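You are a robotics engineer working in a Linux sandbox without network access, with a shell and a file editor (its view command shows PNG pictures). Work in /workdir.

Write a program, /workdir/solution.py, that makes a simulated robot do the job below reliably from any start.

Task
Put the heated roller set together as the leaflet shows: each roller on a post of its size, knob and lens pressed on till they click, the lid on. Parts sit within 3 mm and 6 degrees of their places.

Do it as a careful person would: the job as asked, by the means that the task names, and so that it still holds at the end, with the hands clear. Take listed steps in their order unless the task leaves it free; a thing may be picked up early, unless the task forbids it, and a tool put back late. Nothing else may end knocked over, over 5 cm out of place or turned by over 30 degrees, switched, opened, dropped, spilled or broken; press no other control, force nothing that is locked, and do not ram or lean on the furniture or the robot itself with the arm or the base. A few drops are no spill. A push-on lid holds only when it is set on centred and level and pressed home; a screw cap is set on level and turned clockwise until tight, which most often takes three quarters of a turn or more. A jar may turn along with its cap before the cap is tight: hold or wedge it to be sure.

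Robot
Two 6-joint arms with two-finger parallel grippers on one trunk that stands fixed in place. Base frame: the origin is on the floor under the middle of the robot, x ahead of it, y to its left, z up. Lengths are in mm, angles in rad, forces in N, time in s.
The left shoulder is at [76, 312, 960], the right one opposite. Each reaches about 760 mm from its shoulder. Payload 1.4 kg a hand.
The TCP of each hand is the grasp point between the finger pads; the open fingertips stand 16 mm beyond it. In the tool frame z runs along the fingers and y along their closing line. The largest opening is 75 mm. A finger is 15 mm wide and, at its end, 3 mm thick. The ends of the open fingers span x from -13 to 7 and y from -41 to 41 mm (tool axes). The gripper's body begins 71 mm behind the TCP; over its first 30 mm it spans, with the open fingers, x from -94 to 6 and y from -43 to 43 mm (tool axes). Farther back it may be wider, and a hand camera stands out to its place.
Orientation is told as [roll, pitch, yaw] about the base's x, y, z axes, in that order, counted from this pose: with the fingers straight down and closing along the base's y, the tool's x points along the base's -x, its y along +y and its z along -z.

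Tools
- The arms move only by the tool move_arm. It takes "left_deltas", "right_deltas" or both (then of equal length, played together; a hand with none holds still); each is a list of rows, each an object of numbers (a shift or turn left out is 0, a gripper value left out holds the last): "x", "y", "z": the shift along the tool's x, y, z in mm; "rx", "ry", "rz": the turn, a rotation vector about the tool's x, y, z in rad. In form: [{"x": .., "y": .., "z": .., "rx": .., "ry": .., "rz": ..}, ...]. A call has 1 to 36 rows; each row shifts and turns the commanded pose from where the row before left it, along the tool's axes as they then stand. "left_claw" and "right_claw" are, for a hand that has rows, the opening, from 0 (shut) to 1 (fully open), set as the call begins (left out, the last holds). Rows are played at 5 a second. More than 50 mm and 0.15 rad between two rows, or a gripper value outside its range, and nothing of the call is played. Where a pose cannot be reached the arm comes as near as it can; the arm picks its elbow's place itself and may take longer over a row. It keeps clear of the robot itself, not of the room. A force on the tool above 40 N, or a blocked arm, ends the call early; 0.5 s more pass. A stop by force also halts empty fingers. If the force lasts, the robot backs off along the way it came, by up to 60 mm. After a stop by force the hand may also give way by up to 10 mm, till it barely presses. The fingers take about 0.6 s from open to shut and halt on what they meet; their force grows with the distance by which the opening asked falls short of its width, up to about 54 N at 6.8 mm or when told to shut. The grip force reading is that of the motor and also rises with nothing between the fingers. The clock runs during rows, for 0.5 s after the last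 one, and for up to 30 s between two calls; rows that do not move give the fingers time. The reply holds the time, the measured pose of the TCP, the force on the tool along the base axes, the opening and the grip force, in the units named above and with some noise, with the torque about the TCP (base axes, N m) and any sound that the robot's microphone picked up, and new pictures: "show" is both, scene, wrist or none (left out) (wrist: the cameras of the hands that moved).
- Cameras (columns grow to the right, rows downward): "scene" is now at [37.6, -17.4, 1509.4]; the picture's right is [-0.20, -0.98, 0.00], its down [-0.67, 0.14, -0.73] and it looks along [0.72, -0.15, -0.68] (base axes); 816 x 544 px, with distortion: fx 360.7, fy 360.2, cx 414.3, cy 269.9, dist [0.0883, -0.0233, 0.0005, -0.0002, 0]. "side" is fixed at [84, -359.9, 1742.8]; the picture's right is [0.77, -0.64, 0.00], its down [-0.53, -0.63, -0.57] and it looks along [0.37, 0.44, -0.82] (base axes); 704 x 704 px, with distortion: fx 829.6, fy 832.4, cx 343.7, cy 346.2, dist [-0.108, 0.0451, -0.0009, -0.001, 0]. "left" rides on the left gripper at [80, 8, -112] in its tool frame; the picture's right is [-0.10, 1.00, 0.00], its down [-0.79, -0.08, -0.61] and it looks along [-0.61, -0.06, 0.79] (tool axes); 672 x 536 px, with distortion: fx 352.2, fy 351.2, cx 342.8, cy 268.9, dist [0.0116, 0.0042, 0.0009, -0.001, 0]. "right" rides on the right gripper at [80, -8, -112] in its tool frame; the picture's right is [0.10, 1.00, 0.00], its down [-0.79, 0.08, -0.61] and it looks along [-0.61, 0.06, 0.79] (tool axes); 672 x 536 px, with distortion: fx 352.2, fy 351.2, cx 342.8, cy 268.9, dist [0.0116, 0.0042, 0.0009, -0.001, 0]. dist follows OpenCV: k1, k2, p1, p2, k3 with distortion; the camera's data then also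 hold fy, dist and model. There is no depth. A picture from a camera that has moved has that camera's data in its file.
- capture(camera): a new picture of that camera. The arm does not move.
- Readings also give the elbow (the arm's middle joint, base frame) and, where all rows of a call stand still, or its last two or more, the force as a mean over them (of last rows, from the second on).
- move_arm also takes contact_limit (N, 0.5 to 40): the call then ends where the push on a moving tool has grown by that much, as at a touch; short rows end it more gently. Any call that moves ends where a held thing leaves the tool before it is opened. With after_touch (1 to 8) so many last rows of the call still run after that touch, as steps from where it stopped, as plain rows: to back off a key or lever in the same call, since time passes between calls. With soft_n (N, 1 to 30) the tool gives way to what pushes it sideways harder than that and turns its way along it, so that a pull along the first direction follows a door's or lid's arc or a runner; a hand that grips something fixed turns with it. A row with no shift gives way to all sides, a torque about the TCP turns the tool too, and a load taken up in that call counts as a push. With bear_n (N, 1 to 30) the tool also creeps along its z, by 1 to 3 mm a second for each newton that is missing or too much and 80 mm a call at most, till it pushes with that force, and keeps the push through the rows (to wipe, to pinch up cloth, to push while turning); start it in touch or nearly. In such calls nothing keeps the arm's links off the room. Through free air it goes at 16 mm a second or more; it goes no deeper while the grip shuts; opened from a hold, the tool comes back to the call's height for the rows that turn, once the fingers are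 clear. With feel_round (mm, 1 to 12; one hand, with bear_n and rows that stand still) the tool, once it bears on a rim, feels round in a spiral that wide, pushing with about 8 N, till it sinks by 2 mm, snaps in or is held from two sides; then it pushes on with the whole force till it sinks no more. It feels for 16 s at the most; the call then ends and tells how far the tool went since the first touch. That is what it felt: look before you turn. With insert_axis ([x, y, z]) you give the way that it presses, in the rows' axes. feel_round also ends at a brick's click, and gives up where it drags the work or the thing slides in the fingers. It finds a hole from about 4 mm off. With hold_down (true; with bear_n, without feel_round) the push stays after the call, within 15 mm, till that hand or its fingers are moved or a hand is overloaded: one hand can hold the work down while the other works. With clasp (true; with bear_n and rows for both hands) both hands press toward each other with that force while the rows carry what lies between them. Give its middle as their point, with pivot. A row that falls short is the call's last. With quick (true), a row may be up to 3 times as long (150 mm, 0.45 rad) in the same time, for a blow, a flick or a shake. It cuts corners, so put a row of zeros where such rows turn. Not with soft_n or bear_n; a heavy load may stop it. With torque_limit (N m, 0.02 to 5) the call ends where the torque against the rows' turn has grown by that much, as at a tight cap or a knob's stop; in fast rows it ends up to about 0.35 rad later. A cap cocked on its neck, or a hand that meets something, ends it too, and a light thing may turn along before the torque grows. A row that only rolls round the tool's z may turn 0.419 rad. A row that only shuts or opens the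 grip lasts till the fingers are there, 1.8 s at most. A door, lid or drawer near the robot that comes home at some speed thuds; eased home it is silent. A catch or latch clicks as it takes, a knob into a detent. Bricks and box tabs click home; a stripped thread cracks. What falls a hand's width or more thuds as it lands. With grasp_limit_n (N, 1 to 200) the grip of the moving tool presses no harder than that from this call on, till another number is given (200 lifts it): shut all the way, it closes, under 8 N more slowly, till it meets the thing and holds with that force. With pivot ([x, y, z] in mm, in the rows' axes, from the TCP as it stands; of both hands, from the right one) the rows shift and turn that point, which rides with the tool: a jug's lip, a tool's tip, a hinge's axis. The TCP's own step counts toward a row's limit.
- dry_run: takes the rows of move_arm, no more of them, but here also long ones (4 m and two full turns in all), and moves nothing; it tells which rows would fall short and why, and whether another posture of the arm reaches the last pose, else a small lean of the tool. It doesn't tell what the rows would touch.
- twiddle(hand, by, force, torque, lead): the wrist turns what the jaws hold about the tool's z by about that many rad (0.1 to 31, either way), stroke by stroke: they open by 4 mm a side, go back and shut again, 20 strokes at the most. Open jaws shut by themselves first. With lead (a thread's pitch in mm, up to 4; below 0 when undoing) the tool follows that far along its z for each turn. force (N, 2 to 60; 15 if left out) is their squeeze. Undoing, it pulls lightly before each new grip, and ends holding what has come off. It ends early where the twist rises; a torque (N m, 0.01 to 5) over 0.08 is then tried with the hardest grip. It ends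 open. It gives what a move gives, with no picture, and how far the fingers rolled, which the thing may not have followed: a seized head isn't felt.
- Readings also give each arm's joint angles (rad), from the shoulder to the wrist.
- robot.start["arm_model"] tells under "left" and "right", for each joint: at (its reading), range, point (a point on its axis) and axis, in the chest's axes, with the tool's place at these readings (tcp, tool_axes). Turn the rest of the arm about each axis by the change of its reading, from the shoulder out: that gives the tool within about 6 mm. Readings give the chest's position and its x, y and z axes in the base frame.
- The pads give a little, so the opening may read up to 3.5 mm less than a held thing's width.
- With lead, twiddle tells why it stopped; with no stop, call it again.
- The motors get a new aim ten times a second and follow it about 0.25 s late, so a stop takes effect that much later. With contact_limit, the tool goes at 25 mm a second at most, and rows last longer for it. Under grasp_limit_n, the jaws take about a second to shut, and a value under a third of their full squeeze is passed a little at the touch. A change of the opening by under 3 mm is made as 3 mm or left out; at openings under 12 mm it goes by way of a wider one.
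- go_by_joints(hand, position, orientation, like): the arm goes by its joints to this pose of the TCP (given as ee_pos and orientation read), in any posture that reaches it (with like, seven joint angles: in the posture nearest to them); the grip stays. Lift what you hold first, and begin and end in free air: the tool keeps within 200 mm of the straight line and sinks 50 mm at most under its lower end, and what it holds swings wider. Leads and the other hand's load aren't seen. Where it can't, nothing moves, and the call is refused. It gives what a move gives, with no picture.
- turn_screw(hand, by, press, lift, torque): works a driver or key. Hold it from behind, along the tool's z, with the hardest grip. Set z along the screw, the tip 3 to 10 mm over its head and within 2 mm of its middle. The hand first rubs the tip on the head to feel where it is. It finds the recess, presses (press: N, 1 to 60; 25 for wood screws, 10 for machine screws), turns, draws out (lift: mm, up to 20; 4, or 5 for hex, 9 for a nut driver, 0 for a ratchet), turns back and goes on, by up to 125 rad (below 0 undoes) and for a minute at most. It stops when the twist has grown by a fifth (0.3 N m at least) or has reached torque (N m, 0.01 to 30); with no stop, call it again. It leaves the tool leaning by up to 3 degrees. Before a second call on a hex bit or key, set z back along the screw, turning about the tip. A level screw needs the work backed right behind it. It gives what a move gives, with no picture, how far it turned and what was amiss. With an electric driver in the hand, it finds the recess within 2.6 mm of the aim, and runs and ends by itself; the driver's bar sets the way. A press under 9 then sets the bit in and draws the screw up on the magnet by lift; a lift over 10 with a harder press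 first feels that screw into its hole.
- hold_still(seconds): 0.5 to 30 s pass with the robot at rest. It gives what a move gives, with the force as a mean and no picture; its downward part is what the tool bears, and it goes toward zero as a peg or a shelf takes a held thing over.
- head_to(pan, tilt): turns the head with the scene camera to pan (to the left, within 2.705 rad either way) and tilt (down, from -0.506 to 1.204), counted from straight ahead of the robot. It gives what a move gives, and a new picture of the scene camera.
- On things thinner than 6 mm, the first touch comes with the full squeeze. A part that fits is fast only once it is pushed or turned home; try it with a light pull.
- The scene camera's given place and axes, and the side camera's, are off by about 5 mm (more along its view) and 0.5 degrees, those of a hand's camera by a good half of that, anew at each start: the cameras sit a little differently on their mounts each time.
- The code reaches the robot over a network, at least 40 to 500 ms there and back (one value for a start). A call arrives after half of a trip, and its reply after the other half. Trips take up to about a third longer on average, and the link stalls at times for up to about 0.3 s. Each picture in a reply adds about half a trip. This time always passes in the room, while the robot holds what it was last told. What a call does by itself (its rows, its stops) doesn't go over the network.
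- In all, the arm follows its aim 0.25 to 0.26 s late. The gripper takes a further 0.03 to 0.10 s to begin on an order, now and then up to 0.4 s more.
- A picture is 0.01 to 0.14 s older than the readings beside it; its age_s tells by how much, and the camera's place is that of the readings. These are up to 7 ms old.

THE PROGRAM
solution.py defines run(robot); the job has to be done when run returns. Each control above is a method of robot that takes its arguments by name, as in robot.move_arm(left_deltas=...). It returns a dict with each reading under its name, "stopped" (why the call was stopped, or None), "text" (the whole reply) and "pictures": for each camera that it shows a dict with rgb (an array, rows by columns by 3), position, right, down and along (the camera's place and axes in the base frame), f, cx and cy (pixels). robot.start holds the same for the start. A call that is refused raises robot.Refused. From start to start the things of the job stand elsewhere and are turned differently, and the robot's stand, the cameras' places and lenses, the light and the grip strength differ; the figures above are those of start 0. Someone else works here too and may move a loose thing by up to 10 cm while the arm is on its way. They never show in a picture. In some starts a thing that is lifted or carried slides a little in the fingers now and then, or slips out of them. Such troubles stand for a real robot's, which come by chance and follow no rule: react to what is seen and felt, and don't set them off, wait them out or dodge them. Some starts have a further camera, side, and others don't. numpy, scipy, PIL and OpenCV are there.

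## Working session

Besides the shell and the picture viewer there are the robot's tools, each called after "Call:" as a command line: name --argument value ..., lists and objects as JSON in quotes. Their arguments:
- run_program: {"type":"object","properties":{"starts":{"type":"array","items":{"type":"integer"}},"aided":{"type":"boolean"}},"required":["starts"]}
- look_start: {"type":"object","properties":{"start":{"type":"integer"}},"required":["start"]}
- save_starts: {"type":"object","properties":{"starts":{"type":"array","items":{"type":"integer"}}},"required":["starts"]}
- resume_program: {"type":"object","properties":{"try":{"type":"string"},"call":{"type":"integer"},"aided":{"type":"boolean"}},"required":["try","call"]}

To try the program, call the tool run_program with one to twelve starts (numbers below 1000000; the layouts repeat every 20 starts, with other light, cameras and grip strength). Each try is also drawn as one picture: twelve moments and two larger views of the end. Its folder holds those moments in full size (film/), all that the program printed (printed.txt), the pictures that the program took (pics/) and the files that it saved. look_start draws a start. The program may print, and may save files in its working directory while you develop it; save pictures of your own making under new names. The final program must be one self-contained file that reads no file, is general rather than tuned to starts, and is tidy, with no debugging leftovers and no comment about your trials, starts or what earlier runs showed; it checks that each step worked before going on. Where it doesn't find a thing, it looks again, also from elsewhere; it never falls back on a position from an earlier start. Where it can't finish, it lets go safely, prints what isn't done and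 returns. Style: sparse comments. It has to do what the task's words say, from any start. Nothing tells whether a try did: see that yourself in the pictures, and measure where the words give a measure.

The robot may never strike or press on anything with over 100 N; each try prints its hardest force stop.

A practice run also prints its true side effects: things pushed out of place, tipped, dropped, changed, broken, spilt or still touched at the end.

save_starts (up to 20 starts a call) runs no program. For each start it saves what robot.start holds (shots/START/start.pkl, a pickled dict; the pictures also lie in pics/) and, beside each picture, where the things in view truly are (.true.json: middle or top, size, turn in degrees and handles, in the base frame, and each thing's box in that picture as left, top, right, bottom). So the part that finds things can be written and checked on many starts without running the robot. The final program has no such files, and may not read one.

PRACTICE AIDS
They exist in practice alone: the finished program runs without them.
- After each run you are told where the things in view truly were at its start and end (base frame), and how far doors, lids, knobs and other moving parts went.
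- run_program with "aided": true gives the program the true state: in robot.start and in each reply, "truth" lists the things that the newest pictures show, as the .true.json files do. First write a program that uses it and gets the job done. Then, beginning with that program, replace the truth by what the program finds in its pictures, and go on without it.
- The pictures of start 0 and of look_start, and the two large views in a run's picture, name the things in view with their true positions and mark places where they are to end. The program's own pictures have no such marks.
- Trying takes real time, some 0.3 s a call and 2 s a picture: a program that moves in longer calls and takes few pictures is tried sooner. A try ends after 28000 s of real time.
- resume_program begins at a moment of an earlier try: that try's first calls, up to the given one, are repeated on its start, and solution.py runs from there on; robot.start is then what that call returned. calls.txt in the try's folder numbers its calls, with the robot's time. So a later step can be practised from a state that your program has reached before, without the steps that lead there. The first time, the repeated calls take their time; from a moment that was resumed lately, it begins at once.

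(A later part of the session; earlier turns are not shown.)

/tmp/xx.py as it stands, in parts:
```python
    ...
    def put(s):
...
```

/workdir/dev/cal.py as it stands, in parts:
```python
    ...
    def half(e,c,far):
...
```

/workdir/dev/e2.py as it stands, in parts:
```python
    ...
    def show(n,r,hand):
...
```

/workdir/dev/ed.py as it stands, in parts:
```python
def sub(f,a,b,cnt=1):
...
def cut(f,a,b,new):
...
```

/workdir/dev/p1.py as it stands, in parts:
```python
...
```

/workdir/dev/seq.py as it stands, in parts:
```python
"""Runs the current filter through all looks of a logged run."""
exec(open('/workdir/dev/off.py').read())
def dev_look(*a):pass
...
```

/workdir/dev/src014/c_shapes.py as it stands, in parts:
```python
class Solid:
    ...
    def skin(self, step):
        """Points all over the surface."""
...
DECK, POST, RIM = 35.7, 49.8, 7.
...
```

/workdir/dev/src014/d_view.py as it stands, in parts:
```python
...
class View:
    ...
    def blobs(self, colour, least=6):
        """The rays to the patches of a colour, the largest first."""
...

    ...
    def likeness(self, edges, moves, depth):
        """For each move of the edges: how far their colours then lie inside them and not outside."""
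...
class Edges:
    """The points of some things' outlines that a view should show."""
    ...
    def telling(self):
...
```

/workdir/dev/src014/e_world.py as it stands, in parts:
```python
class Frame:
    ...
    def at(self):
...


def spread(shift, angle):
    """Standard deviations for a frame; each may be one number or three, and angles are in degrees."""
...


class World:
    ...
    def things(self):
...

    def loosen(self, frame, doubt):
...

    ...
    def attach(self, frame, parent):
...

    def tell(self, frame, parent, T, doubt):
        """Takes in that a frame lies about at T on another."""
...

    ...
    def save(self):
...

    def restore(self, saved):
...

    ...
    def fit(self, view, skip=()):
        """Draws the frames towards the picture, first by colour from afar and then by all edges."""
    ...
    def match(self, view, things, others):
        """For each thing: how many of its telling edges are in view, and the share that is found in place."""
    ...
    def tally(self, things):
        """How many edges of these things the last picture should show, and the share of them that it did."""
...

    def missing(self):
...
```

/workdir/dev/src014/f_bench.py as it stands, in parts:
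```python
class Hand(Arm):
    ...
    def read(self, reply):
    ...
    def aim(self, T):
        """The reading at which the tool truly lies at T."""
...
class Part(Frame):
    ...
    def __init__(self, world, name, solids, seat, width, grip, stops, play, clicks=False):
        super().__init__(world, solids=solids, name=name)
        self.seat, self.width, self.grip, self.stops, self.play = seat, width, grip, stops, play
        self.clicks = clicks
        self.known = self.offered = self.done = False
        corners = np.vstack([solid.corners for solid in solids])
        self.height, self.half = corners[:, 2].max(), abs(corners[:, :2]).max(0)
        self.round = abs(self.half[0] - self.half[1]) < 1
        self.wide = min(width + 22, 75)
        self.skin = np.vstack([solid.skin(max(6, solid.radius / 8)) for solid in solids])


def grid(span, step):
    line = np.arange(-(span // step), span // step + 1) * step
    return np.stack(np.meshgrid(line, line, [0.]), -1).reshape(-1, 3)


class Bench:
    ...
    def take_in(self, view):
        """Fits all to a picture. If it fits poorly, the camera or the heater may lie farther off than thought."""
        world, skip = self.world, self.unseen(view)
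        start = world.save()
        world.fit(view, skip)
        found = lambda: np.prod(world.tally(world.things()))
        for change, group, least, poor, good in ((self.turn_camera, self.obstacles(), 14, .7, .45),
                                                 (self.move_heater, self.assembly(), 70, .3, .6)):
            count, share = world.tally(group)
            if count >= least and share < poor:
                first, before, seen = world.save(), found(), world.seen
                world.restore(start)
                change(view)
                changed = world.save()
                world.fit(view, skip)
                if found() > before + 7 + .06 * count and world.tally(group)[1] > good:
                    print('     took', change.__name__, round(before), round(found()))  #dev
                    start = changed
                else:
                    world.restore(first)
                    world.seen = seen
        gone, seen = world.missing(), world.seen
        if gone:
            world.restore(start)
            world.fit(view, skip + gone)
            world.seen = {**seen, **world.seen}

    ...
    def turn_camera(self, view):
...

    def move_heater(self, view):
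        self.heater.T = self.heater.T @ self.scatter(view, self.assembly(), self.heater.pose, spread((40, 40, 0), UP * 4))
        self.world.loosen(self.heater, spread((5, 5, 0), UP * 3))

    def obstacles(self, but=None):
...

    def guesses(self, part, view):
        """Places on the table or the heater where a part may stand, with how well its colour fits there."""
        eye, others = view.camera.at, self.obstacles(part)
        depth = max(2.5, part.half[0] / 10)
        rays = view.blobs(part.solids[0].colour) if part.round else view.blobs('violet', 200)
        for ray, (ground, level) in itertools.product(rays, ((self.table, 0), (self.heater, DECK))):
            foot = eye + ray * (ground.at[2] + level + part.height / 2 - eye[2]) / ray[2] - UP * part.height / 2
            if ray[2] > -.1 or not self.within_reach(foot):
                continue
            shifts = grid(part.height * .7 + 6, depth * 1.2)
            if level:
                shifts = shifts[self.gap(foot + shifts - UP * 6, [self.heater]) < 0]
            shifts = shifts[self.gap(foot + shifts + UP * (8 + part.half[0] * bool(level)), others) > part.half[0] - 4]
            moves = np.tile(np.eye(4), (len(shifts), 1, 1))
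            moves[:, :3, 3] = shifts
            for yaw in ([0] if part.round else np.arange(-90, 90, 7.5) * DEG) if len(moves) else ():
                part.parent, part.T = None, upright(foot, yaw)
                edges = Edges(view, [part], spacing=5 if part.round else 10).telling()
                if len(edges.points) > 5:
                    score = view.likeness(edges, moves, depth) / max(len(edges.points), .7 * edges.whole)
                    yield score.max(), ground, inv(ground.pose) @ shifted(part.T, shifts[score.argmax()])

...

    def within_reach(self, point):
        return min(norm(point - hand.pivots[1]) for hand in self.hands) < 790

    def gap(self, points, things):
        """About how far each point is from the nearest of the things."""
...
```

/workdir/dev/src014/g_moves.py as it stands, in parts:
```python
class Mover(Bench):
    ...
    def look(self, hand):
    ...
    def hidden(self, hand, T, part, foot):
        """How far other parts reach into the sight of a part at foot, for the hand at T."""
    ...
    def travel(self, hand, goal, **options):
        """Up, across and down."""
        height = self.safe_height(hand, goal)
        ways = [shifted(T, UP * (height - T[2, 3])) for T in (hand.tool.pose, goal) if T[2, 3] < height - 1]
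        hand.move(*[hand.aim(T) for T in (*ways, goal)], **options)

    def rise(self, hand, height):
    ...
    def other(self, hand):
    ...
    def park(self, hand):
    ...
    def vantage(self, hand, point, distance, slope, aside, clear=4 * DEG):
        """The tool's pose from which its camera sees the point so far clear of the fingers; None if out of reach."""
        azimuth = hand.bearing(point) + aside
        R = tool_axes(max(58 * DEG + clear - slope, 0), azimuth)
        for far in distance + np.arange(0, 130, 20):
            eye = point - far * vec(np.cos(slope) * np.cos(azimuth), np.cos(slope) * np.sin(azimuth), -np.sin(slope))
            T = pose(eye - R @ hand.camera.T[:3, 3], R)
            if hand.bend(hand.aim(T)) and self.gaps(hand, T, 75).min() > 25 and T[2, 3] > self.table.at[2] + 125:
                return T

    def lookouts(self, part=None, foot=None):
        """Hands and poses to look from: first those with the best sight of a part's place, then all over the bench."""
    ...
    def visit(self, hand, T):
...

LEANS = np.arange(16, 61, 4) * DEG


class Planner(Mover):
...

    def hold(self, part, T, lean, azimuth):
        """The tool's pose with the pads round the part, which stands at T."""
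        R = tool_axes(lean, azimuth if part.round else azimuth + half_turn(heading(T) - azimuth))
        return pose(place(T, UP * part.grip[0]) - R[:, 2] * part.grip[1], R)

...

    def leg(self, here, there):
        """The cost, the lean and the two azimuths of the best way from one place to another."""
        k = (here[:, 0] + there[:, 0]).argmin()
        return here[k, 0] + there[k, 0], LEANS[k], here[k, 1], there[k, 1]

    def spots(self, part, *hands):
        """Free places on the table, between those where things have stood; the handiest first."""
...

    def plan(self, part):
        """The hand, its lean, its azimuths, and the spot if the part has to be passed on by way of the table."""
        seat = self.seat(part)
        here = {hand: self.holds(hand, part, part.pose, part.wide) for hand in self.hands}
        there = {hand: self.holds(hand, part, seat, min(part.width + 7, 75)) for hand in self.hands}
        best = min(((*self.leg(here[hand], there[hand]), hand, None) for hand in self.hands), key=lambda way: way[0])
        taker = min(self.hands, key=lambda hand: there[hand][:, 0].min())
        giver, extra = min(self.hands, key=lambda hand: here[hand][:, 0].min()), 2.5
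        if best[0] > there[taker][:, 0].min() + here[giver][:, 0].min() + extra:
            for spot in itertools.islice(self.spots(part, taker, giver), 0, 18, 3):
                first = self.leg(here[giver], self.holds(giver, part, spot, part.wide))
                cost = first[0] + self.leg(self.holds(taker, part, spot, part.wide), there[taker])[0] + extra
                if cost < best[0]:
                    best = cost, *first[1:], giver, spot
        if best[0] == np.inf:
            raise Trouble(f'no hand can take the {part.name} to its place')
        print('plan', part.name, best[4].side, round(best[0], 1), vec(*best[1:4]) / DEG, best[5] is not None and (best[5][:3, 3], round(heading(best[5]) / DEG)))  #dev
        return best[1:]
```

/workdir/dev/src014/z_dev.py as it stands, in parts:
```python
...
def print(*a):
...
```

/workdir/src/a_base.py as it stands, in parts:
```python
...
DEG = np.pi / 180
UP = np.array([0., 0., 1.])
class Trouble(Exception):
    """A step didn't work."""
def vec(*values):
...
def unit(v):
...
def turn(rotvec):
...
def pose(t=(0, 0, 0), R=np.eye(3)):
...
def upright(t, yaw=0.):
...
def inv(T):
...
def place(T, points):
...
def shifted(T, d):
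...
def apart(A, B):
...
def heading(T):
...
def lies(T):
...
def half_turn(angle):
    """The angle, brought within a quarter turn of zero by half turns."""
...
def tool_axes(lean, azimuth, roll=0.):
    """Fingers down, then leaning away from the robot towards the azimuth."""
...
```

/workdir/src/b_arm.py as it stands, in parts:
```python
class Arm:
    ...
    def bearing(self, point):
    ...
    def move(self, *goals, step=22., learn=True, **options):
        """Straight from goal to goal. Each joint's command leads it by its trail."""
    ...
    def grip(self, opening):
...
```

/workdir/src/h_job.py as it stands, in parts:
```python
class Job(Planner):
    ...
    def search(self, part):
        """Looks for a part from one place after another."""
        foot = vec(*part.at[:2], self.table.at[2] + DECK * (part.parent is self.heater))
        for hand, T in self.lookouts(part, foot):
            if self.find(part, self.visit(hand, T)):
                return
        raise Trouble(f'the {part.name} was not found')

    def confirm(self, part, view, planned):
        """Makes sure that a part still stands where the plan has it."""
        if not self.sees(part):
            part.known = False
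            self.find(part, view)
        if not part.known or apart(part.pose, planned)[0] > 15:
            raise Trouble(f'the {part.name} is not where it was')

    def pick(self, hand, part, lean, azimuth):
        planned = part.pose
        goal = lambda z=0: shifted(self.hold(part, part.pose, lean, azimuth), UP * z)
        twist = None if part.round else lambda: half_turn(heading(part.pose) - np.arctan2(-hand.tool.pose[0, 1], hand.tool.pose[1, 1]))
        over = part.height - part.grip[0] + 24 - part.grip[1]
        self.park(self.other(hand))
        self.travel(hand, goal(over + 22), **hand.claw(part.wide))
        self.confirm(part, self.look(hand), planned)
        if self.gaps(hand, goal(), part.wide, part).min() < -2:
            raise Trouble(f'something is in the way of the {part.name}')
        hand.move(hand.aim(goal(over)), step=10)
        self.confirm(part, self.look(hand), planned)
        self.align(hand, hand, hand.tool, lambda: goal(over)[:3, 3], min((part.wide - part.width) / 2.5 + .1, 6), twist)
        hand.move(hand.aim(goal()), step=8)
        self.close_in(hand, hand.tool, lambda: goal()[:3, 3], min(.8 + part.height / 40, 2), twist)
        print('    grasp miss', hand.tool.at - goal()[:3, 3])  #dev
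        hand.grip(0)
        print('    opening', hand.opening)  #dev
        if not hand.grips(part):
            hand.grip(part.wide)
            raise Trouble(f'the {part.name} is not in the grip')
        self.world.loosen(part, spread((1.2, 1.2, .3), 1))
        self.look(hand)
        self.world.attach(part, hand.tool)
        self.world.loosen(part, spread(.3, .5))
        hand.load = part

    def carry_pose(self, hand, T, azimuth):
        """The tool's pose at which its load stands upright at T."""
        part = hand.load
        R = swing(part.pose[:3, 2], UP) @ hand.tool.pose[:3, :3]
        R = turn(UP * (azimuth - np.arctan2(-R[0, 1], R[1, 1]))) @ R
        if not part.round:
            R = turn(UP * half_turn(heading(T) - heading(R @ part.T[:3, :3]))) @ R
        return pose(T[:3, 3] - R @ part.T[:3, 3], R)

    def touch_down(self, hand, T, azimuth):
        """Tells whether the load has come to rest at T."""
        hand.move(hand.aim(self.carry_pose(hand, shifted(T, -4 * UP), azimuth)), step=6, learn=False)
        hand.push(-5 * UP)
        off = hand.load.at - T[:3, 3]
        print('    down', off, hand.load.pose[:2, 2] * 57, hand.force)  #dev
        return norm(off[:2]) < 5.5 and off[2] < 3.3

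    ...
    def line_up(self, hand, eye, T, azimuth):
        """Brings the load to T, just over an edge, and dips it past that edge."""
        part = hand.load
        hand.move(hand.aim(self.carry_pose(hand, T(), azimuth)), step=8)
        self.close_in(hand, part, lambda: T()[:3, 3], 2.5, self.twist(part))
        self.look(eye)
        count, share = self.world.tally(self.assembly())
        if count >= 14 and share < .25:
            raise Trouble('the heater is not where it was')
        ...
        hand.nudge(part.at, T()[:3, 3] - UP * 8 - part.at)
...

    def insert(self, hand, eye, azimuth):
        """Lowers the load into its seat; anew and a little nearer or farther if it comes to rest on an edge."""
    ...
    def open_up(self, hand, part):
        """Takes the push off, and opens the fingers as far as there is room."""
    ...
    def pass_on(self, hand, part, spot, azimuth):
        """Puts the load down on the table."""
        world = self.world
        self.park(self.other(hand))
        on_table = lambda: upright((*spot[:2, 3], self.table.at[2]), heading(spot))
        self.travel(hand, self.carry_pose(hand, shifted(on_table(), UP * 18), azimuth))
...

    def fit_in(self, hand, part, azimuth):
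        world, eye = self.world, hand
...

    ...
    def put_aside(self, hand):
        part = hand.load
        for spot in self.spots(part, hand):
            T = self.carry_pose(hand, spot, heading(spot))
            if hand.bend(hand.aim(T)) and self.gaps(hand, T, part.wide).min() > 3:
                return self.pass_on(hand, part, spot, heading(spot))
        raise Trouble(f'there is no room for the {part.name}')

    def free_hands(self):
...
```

```bash
cd /workdir; cat > /tmp/e3.py <<'E'
import sys;sys.path.insert(0,'/workdir/dev')
from ed import *
F='f_bench.py'
sub(F,'''        self.wide = min(width + 22, 75)
        self.skin = np.vstack([solid.skin(max(6, solid.radius / 8)) for solid in solids])
''','''        self.wide = min(width + 22, 75)
        self.on_side = pose((-self.height / 2, 0, self.half[0]), turn((0, np.pi / 2, 0)))
        self.skin = np.vstack([solid.skin(max(6, solid.radius / 8)) for solid in solids])

    def spins(self, T):
        """Whether at T it is the same from all sides."""
        return self.round and not lies(T)
''')
sub(F,'''                                                 (self.move_heater,''','''                                                 (self.jolt_camera, self.obstacles(), 70, .3, .6),
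                                                 (self.move_heater,''')
sub(F,'''    def move_heater(self, view):''','''    def jolt_camera(self, view):
        self.world.loosen(view.camera.parent, spread(7, 1.5))
        self.turn_camera(view)

    def move_heater(self, view):''')
cut(F,'''    def guesses(self, part, view):''','''    def within_reach''','''    def guesses(self, part, view, stance, yaws):
        """Places on the table or the heater where a part's colour fits in this stance, the best first."""
        eye, others, found = view.camera.at, self.obstacles(part), []
        depth, middle = max(2.5, part.half[0] / 10), place(stance, UP * part.height / 2)[2]
        rays = view.blobs(part.solids[0].colour) if part.round else view.blobs('violet', 200)
        for ray, (ground, level) in itertools.product(rays, ((self.table, 0), (self.heater, DECK))):
            foot = eye + ray * (ground.at[2] + level + middle - eye[2]) / ray[2] - UP * middle
            if ray[2] > -.1 or not self.within_reach(foot):
                continue
            shifts = grid(1.4 * middle + 6, depth * 1.2)
            if level:
                shifts = shifts[self.gap(foot + shifts - UP * 6, [self.heater]) < 0]
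            shifts = shifts[self.gap(foot + shifts + UP * (8 + part.half[0] * bool(level)), others) > part.half[0] - 4]
            moves = np.tile(np.eye(4), (len(shifts), 1, 1))
            moves[:, :3, 3] = shifts
            for yaw in yaws if len(moves) else ():
                part.parent, part.T = None, upright(foot, yaw * DEG) @ stance
                edges = Edges(view, [part], spacing=5 if part.round else 10).telling()
                if len(edges.points) > 5:
                    score = view.likeness(edges, moves, depth) / max(len(edges.points), .7 * edges.whole)
                    found.append((score.max(), ground, inv(ground.pose) @ shifted(part.T, shifts[score.argmax()])))
        return [guess[1:] for guess in sorted(found, key=lambda guess: -guess[0]) if guess[0] > .2]

    def tries(self, part, view, fallen):
        """Where to try a part, and with what doubt: in its seat, standing elsewhere, and lying either way round."""
        if part.offered:
            yield self.heater, pose(part.seat), spread(1, 1.5)
        for ground, T in self.guesses(part, view, np.eye(4), [0] if part.round else np.arange(-90, 90, 7.5))[:4]:
            yield ground, T, spread((5, 5, .5), 0 if part.round else UP * 6)
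        if fallen and part.round:
            for ground, T in self.guesses(part, view, part.on_side, range(0, 360, 15))[:3]:
                for flip in (np.eye(4), pose(UP * part.height, np.diag([1, -1, -1]))):
                    yield ground, T @ flip, spread((.5, 4, 4), (8, 0, 0))

    def find(self, part, view, fallen=False):
        """Looks for a part. Edges that it takes from its twin don't count, and if it lies, an end has to show."""
        world, best = self.world, (.6, None, self.world.seen)
        saved, others = world.save(), [thing for thing in world.things() if thing is not part]
        twins = [thing for thing in others if thing.name == part.name]
        twins_found = lambda *more: sum(np.prod(seen) for seen in world.match(view, twins, [*others, *more]).values())
        before = twins_found()
        for ground, T, doubt in self.tries(part, view, fallen):
            world.put(part, ground, T, doubt)
            world.fit(view, others)
            count, share = world.tally([part])
            share = (count * share + twins_found(part) - before) / max(count, .4 * Edges(view, [part]).whole + 1)
            sideways = lies(T) and abs(unit(view.camera.at - part.at) @ part.pose[:3, 2]) < .3
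            print('      try', part.name, part.at, lies(T) and round(heading(part.pose) / DEG), count, round(share, 2)) if fallen else 0  #dev
            if count >= 10 and share > best[0] and not sideways:
                best = share, world.save(), {**best[2], **world.seen}
            world.restore(saved)
            if best[0] > .8 and not lies(T):
                break
        world.restore(best[1] or saved)
        world.seen = best[2]
        return best[1] is not None

''')
G='g_moves.py'
import re
s=open('/workdir/src/g_moves.py').read();print(s[:60])
sub(G,'''        """Up, across and down."""
''','''        """Up, across and down; by way of the hand's home if it has to turn far."""
        if goal is not hand.home and apart(hand.tool.pose, goal)[1] > 85 * DEG:
            self.travel(hand, hand.home)
''')
sub(G,'''if hand.bend(hand.aim(T)) and self.gaps(hand, T, 75).min() > 25''','''if hand.bend(hand.aim(T)) > .8 and self.gaps(hand, T, 75).min() > 25''')
sub(G,'''LEANS = np.arange(16, 61, 4) * DEG
''','''# How a hand may lean against a part's axis. With the first ones the part can stand, with the others only lie.
LEANS = np.r_[16:61:4, 75, 90, 105, 120, 132, -48, -60, -75, -90, -105, -120] * DEG
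STANDING = abs(LEANS - 38 * DEG) < 25 * DEG
''')
cut(G,'''    def hold(self, part, T, lean, azimuth):''','''    def leg(''','''    def tilt(self, T, lean):
        return lean - np.sign(lean) * np.pi / 2 * lies(T)

    def hold(self, part, T, lean, azimuth):
        """The tool's pose with the pads round the part at T."""
        R = tool_axes(self.tilt(T, lean), azimuth if part.spins(T) else azimuth + half_turn(heading(T) - azimuth))
        depth = max(part.grip[1], (19 - part.half[0]) * lies(T))
        return pose(place(T, UP * part.grip[0]) - R[:, 2] * depth, R)

    def asides(self, part, T, lean, straight):
        """How far aside from the straight way a hand may come to the part at T."""
        if lies(T):
            return [2 * half_turn((heading(T) + np.pi * (lean < 0) - straight) / 2)] * int(abs(lean) > 45 * DEG)
        if lean not in LEANS[STANDING]:
            return []
        return vec(0, 10, -10, 20, -20, 30, -30, 45, -45, 60, -60) * DEG if part.round else [half_turn(heading(T) - straight)]

    def holds(self, hand, part, T, opening):
        """For each lean: what the best hold on the part at T costs, and its azimuth."""
        straight = hand.bearing(T[:3, 3])
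        table = np.full((len(LEANS), 2), np.inf)
        for row, lean in zip(table, LEANS):
            for aside in self.asides(part, T, lean, straight):
                goal = self.hold(part, T, lean, straight + aside)
                if abs(aside) >= row[0]:
                    break
                bend = min(hand.bend(hand.aim(shifted(goal, UP * z))) for z in (0, max(part.stops[0], 50)))
                if not bend:
                    if aside == 0:
                        break
                    continue
                gaps = self.gaps(hand, goal, opening, part)
                cost = abs(aside) + 3 * max(.95 - bend, 0) + .04 * (np.maximum(8 - gaps, 0) ** 2).sum()
                cost += .1 * self.hidden(hand, shifted(goal, UP * part.stops[0]), part, T[:3, 3])
                if gaps.min() > 0 and cost < row[0]:
                    row[:] = cost, straight + aside
        table[:, 0] += 2 * (self.tilt(T, LEANS) - 24 * DEG) ** 2
        for failed, lean in self.failures:
            table[:, 0] += .6 * (failed is hand) * (abs(LEANS - lean) < 6 * DEG)
        return table

''')
sub(G,'''    def plan(self, part):''','''    def crosswise(self, part, spot):
        return [spot @ pose(R=turn(UP * aside * DEG)) @ part.on_side for aside in (-105, -90, 90, 105)]

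    def turn_round(self, part, here):
        """Ways to lay a fallen part crosswise before a hand, which can then raise it."""
        for hand in self.hands:
            for spot in itertools.islice(self.spots(part, hand), 0, 9, 4):
                for T in self.crosswise(part, spot) if here[hand][:, 0].min() < np.inf else ():
                    there = self.holds(hand, part, T, part.wide)
                    cost, *way = self.leg(here[hand], there)
                    yield cost + there[STANDING, 0].min(), *way, hand, T

    def plan(self, part):''')
sub(G,"key=lambda hand: here[hand][:, 0].min()), 2.5","key=lambda hand: here[hand][STANDING, 0].min()), 2.5")
sub(G,"here[giver][:, 0].min() + extra:","here[giver][STANDING, 0].min() + extra:")
sub(G,'''        if best[0] == np.inf:
            raise Trouble(f'no hand can take''','''        if best[0] == np.inf and lies(part.pose):
            best = min((best, *self.turn_round(part, here)), key=lambda way: way[0])
        if best[0] == np.inf:
            raise Trouble(f'no hand can take''')
H='h_job.py'
cut(H,'''        """Looks for a part from one place after another."""''','''    def confirm''','''        """Looks for a part from one place after another, till a second view bears out the first."""
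        foot = vec(*part.at[:2], self.table.at[2] + DECK * (part.parent is self.heater))
        for hand, T in self.lookouts(part, foot):
            view = self.visit(hand, T)
            if part.known and part not in self.world.missing():
                break
            part.known = False
            self.find(part, view, fallen=True)
        if not part.known:
            raise Trouble(f'the {part.name} was not found')

''')
sub(H,'''        twist = None if part.round else lambda: half_turn(heading(part.pose) - np.arctan2(-hand.tool.pose[0, 1], hand.tool.pose[1, 1]))
        over = part.height - part.grip[0] + 24 - part.grip[1]
''','''        twist = None if part.spins(planned) else lambda: half_turn(heading(part.pose) - heading(hand.tool.pose))
        over = place(planned, part.skin)[:, 2].max() + 24 - goal()[2, 3]
''')
cut(H,'''        """The tool's pose at which its load stands upright at T."""''','''    def touch_down''','''        """The tool's pose at which its load is at T."""
        part = hand.load
        R = T[:3, :3] @ part.T[:3, :3].T
        spin = azimuth - heading(R)
        if not lies(T):
            R = turn(UP * (spin if part.round else spin - half_turn(spin))) @ R
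        return pose(T[:3, 3] - R @ part.T[:3, 3], R)

''')
sub(H,'''        hand.move(hand.aim(self.carry_pose(hand, T(), azimuth)), step=8)
''','''        for z in (6, 0) if part.at[2] > T()[2, 3] + 10 else (0,):
            hand.move(hand.aim(self.carry_pose(hand, shifted(T(), UP * z), azimuth)), step=8)
''')
cut(H,'''        world = self.world
        self.park(self.other(hand))
        on_table''','''    def fit_in''','''        world, spot = self.world, inv(self.table.pose) @ spot
        self.park(self.other(hand))
        self.travel(hand, self.carry_pose(hand, shifted(self.table.pose @ spot, UP * 18), azimuth))
        self.look(hand)
        self.touch_down(hand, self.table.pose @ spot, azimuth)
        self.open_up(hand, part)
        world.attach(part, self.table)
        world.loosen(part, spread(1, 3))
        if not lies(spot):
            flat = upright(part.T[:3, 3] * (1, 1, 0), heading(part.T))
            world.tell(part, self.table, flat, spread((99, 99, .3), (.1, .1, 99)))
        self.rise(hand, 40)
        self.look(hand)

''')
cut(H,'''        for spot in self.spots(part, hand):
            T = self.carry_pose''','''        raise Trouble(f'there is no room''','''        for spot in self.spots(part, hand):
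            for T in [spot] if self.way[1] in LEANS[STANDING] else self.crosswise(part, spot):
                goal = self.carry_pose(hand, T, heading(spot))
                if hand.bend(hand.aim(goal)) and self.gaps(hand, goal, part.wide).min() > 3:
                    return self.pass_on(hand, part, T, heading(spot))
''')
E
python3 /tmp/e3.py; head -3 src/g_moves.py; dev/mk.sh; cd dev; time python3 p1.py 2>&1 | cut -c1-170 | head -32; cd ..; python3 dev/seq.py 014_start21:300 | tail -4 | cut -c1-250
```

```text
class Mover(Bench):
    """Looking, and moving a hand withou
class Mover(Bench):
    """Looking, and moving a hand without touching anything. Poses here are the true ones."""

[ 76.6 311.6 960.3] [ 286.6  361.6 1010. ]
plan large roller left 0.7 [48.  -7.3 -7.8] False
   t 1.8
plan large roller left 0.1 [ 32.  -16.3  -8.7] False
   t 1.5
plan medium roller left 1.0 [ 48.  -24.3  -2.4] False
   t 1.6
plan medium roller left 0.5 [ 36.  -31.   -3.7] False
   t 1.7
plan small roller left 1.2 [ 52.  -39.9  -6.3] False
   t 2.1
plan small roller left 0.7 [ 40.  -44.2   2. ] False
   t 1.8
plan pin cup left 2.3 [ 56. -50.  24.] False
   t 3.1
plan lens right 4.4 [24.  12.8 36.4] (array([509.3,   7.9, 748. ]), -11)
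   t 10.6
plan lens left 1.9 [ 20.  -35.1  -8.8] False
   t 3.7
plan knob right 2.0 [48.  19.7 39.6] False
   t 4.5
plan lid right 5.7 [ 48.    0.  -18.2] (array([539.3, -82.1, 748. ]), -18)
   t 5.1
plan lid left 1.3 [ 48.  -18.2  -0. ] False
   t 1.4
[[ -0.5  -0.8   0.4 511.6]
 [ -0.6   0.7   0.4   6.7]
 [ -0.6  -0.   -0.8 925.6]
 [  0.    0.    0.    1. ]]
[[ -0.6  -0.6   0.4 487.1]
 [ -0.5   0.8   0.4  33.8]
 [ -0.6  -0.   -0.8 925.6]
291 r inn [-15.2  -2.3  -7.    0.4  -2.3  -0.6] sd [4.5 4.5 4.4 0.9 0.9 0.9] hea:18/0.8 lar:15/0.9 med:21/0.9 sma:23/1.0 pin:14/0.1 len:11/0.8 kno:28/1.0 lid:182/0.6 | err [ 2.6  0.9 -1.1]
     took jolt_camera 104 312
297 l inn [-0.  0. -0.  0.  0.  0.] sd [3.8 3.8 3.9 0.8 0.8 0.8] lid:252/0.8 | err [0.1 0.3 0.8]
014_start21 rms [3.8 3.4 3.1 0.6 1.4 0.3 0.8 0.6 0.5 0.5 0.7 0.4] share 0.81 err [1.3 0.8 1. ] heater [ 6.1 18.4 -0.5]
real	0m48.952s
user	0m48.965s
sys	0m0.144s
```

```bash
cd /workdir; wc -l src/*.py; cat src/a_base.py src/b_arm.py
```

```text
  108 src/a_base.py
  151 src/b_arm.py
  133 src/c_shapes.py
  168 src/d_view.py
  156 src/e_world.py
  277 src/f_bench.py
  224 src/g_moves.py
  313 src/h_job.py
   54 src/z_dev.py
 1584 total
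"""Puts the heated roller set together in the leaflet's order. Lengths in mm, angles in rad."""
import itertools
import re

import cv2
import numpy as np
from scipy.spatial import ConvexHull
from scipy.spatial.transform import Rotation

DEG = np.pi / 180
UP = np.array([0., 0., 1.])


class Trouble(Exception):
    """A step didn't work."""


def vec(*values):
    return np.array(values, float)


def norm(v):
    return float(np.linalg.norm(v))


def unit(v):
    return v / (np.linalg.norm(v, axis=-1, keepdims=True) + 1e-12)


def ramp(x, zero, one):
    return np.clip((x - zero) / (one - zero), 0, 1)


def turn(rotvec):
    return cv2.Rodrigues(np.asarray(rotvec, float))[0]


def rotvec(R):
    return Rotation.from_matrix(R).as_rotvec()


def swing(a, b):
    """The least rotation that takes direction a to b."""
    axis = np.cross(a, b)
    return turn(unit(axis) * np.arctan2(norm(axis), a @ b))


def pose(t=(0, 0, 0), R=np.eye(3)):
    T = np.eye(4)
    T[:3, :3], T[:3, 3] = R, t
    return T


def numbers(T):
    return np.r_[T[:3, 3], rotvec(T[:3, :3])]


def upright(t, yaw=0.):
    return pose(t, turn(UP * yaw))


def inv(T):
    return pose(-T[:3, :3].T @ T[:3, 3], T[:3, :3].T)


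def place(T, points):
    return points @ T[:3, :3].T + T[:3, 3]


def shifted(T, d):
    return pose(T[:3, 3] + d, T[:3, :3])


def between(A, B, s):
    w = rotvec(A[:3, :3].T @ B[:3, :3])
    return pose(A[:3, 3] + s * (B[:3, 3] - A[:3, 3]), A[:3, :3] @ turn(s * w))


def apart(A, B):
    return norm(A[:3, 3] - B[:3, 3]), norm(rotvec(A[:3, :3].T @ B[:3, :3]))


def adjoint(T):
    """Carries a small shift and turn from the frame T into the frame that T is given in."""
    A = np.zeros((6, 6))
    A[:3, :3] = A[3:, 3:] = T[:3, :3]
    A[:3, 3:] = np.cross(T[:3, 3], T[:3, :3].T).T
    return A


def heading(T):
    return np.arctan2(-T[0, 1], T[1, 1])


def lies(T):
    return T[2, 2] < .5


def half_turn(angle):
    """The angle, brought within a quarter turn of zero by half turns."""
    return (angle + np.pi / 2) % np.pi - np.pi / 2


def tool_axes(lean, azimuth, roll=0.):
    """Fingers down, then leaning away from the robot towards the azimuth."""
    return Rotation.from_euler('xyz', [roll, -lean, azimuth]).as_matrix() @ np.diag([-1., 1, -1])


class Arm:
    """Moves one arm in terms of its readings, and makes up for the friction in its joints."""
    JOINTS = [0, 1, 3, 4, 5, 6]
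    STIFFNESS = vec(80, 80, 80, 15, 10, 10)
    GRAIN = vec(1, 1, 1.5, 2, 2, 3) * 1e-3
    # How far each joint trails its command while it runs down and up.
    TRAIL = np.array([[-4, -26, -18, -12, -10, -8], [4, 27, 4, 14, 11, 8]]) * 1e-3

    def __init__(self, robot, side):
        self.robot, self.side = robot, side
        start = robot.start
        model = start['arm_model'][side]
        chest = pose(start['chest position'], np.array(start['chest axes']).T)
        self.zero = np.array(model['at'])[self.JOINTS]
        self.range = np.array(model['range'])[self.JOINTS]
        self.pivots = place(chest, np.array(model['point'])[self.JOINTS])
        self.axes = unit(np.array(model['axis'])[self.JOINTS] @ chest[:3, :3].T)
        self.rest = chest @ pose(model['tcp'], Rotation.from_matrix(np.array(model['tool_axes']).T).as_matrix())
        self.trail = self.TRAIL.copy()
        self.snapped = False
        self.read(start)
        self.command = self.reading

    def forward(self, q):
        T, points, axes = np.eye(4), [], []
        for point, axis, angle in zip(self.pivots, self.axes, q - self.zero):
            points.append(place(T, point))
            axes.append(T[:3, :3] @ axis)
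            R = turn(axis * angle)
            T = T @ pose(point - R @ point, R)
        T = T @ self.rest
        return T, np.vstack([np.cross(axes, T[:3, 3] - points).T, np.transpose(axes)])

    def inverse(self, goal, q):
        """Joint angles for a pose, and by how much they miss it."""
        scale = vec(1, 1, 1, 200, 200, 200)
        for _ in range(25):
            T, J = self.forward(q)
            miss = scale * np.r_[goal[:3, 3] - T[:3, 3], rotvec(goal[:3, :3] @ T[:3, :3].T)]
            if norm(miss) < .02:
                break
            J = J * scale[:, None]
            step = np.linalg.solve(J.T @ J + 30 * np.eye(6), J.T @ miss)
            q = np.clip(q + step * min(1, .4 / abs(step).max()), *self.range.T)
        return q, norm(miss)

    def bend(self, goal):
        """How far the elbow is bent at a pose; zero if that is out of reach or a joint is near its end."""
        q, miss = self.inverse(goal, vec(0, .7, 1.2, .5, 1.57, 0))
        room = np.minimum(q - self.range[:, 0], self.range[:, 1] - q)
        return q[2] * (miss < .5 and q[2] > .6 and room.min() > .1)

    def bearing(self, point):
        return np.arctan2(*(point - self.pivots[1])[1::-1])

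    def read(self, reply):
        get = lambda name: np.array(reply[f'{self.side}_{name}'], float)
        roll, pitch, yaw = get('orientation')
        self.reading = pose(get('ee_pos'), tool_axes(-pitch, yaw, roll))
        self.q = self.inverse(self.reading, get('joint angles')[self.JOINTS])[0]
        self.force = get('mean force' if f'{self.side}_mean force' in reply else 'force')
        self.opening = float(get('opening'))

    def play(self, commands, rest=0, **options):
        rows = []
        for goal in commands:
            first = self.command
            far, angle = apart(first, goal)
            count = int(max(far / 45, angle / .14)) + 1
            for k in range(count):
                T = between(first, goal, (k + 1) / count)
                step = inv(self.command) @ T
                rows.append(dict(zip(('x', 'y', 'z', 'rx', 'ry', 'rz'), [*step[:3, 3], *rotvec(step[:3, :3])])))
                self.command = T
        rows += [{'x': 0.}] * rest
        while True:
            reply = self.robot.move_arm(**{self.side + '_deltas': rows[:36]}, **options)
            rows = rows[36:]
            self.read(reply)
            for sound in re.findall('snap|click|pop', str(reply.get('heard'))):
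                self.snapped = sound != 'pop'
            if reply['stopped']:
                self.command = self.reading
            if reply['stopped'] or not rows:
                return reply

    def lead(self):
        return self.inverse(self.command, self.q)[0] - self.q

    def move(self, *goals, step=22., learn=True, **options):
        """Straight from goal to goal. Each joint's command leads it by its trail."""
        first, path = self.reading, []
        for goal in goals:
            far, angle = apart(first, goal)
            count = int(max(far / step, angle * 300 / step)) + 1
            path += [between(first, goal, (k + 1) / count) for k in range(count)]
            first = goal
        q = turning = self.q
        lead, way, commands = self.lead(), np.zeros(6), []
        for T in path:
            q = self.inverse(T, q)[0]
            going = abs(q - turning) > self.GRAIN
            way = np.where(going, np.sign(q - turning), way)
            turning = np.where(going, q, turning)
            lead = np.where(way > 0, self.trail[1], np.where(way < 0, self.trail[0], lead))
            commands.append(self.forward(q + lead)[0])
        if self.play(commands, 2, **options)['stopped'] or learn and apart(self.reading, goal)[0] > 45:
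            raise Trouble(f'the {self.side} arm was held up')
        if learn:
            self.learn(way, q)

    def learn(self, way, wanted):
        """What a joint fell short by adds to its trail, and partly to the opposite one, as a load would."""
        self.trail += (wanted - self.q) * abs(way) * (.5 + .2 * np.outer((-1, 1), way))
        usual = self.TRAIL[1] - self.TRAIL[0]
        width = np.clip(self.trail[1] - self.trail[0], .6 * usual, 1.5 * usual)
        self.trail = np.clip(self.trail.mean(0), -.06, .06) + np.outer((-.5, .5), width)

    def nudge(self, point, shift, twist=None):
        """Shifts a point that rides with the tool by a little: up or down with the shoulder, sideways with
        the wrist, whose short levers make the finest steps. A twist is about the vertical."""
        before, J = self.q, self.forward(self.q)[1]
        J = np.vstack([J[:3] + np.cross(J[3:].T, point - self.reading[:3, 3]).T, 100 * J[5]])
        rows, joints = [0, 1], [3, 4]
        for row, joint, wanted in ((2, 1, shift[2]), (3, 5, twist is not None)):
            if wanted:
                rows, joints = rows + [row], joints + [joint]
        J, change = J[np.ix_(rows, joints)], np.zeros(6)
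        change[joints] = np.linalg.solve(J.T @ J + 300 * np.eye(len(rows)), J.T @ np.r_[shift, 100 * (twist or 0)][rows])
        way = np.sign(change) * (abs(change) > .0015)
        lead = np.where(way > 0, self.trail[1], np.where(way < 0, self.trail[0], self.lead()))
        self.play([self.forward(before + change * abs(way) + lead)[0]], 2)
        self.learn(way, before + change)

    def push(self, force):
        """Sets the commands so far beyond where the arm stands that it pushes with this force."""
        lead = force @ self.forward(self.q)[1][:3] / 1000 / self.STIFFNESS
        goal = self.forward(self.q + lead + self.trail.mean(0))[0]
        count = int(apart(self.command, goal)[0] / 8) + 1
        self.play([between(self.command, goal, (k + 1) / count) for k in range(count)], 2)

    def relax(self):
        self.push(np.zeros(3))

    def claw(self, opening):
        return {self.side + '_claw': float(np.clip(opening / 75, 0, 1))}

    def grip(self, opening):
        self.play([], 6, **self.claw(opening))
```

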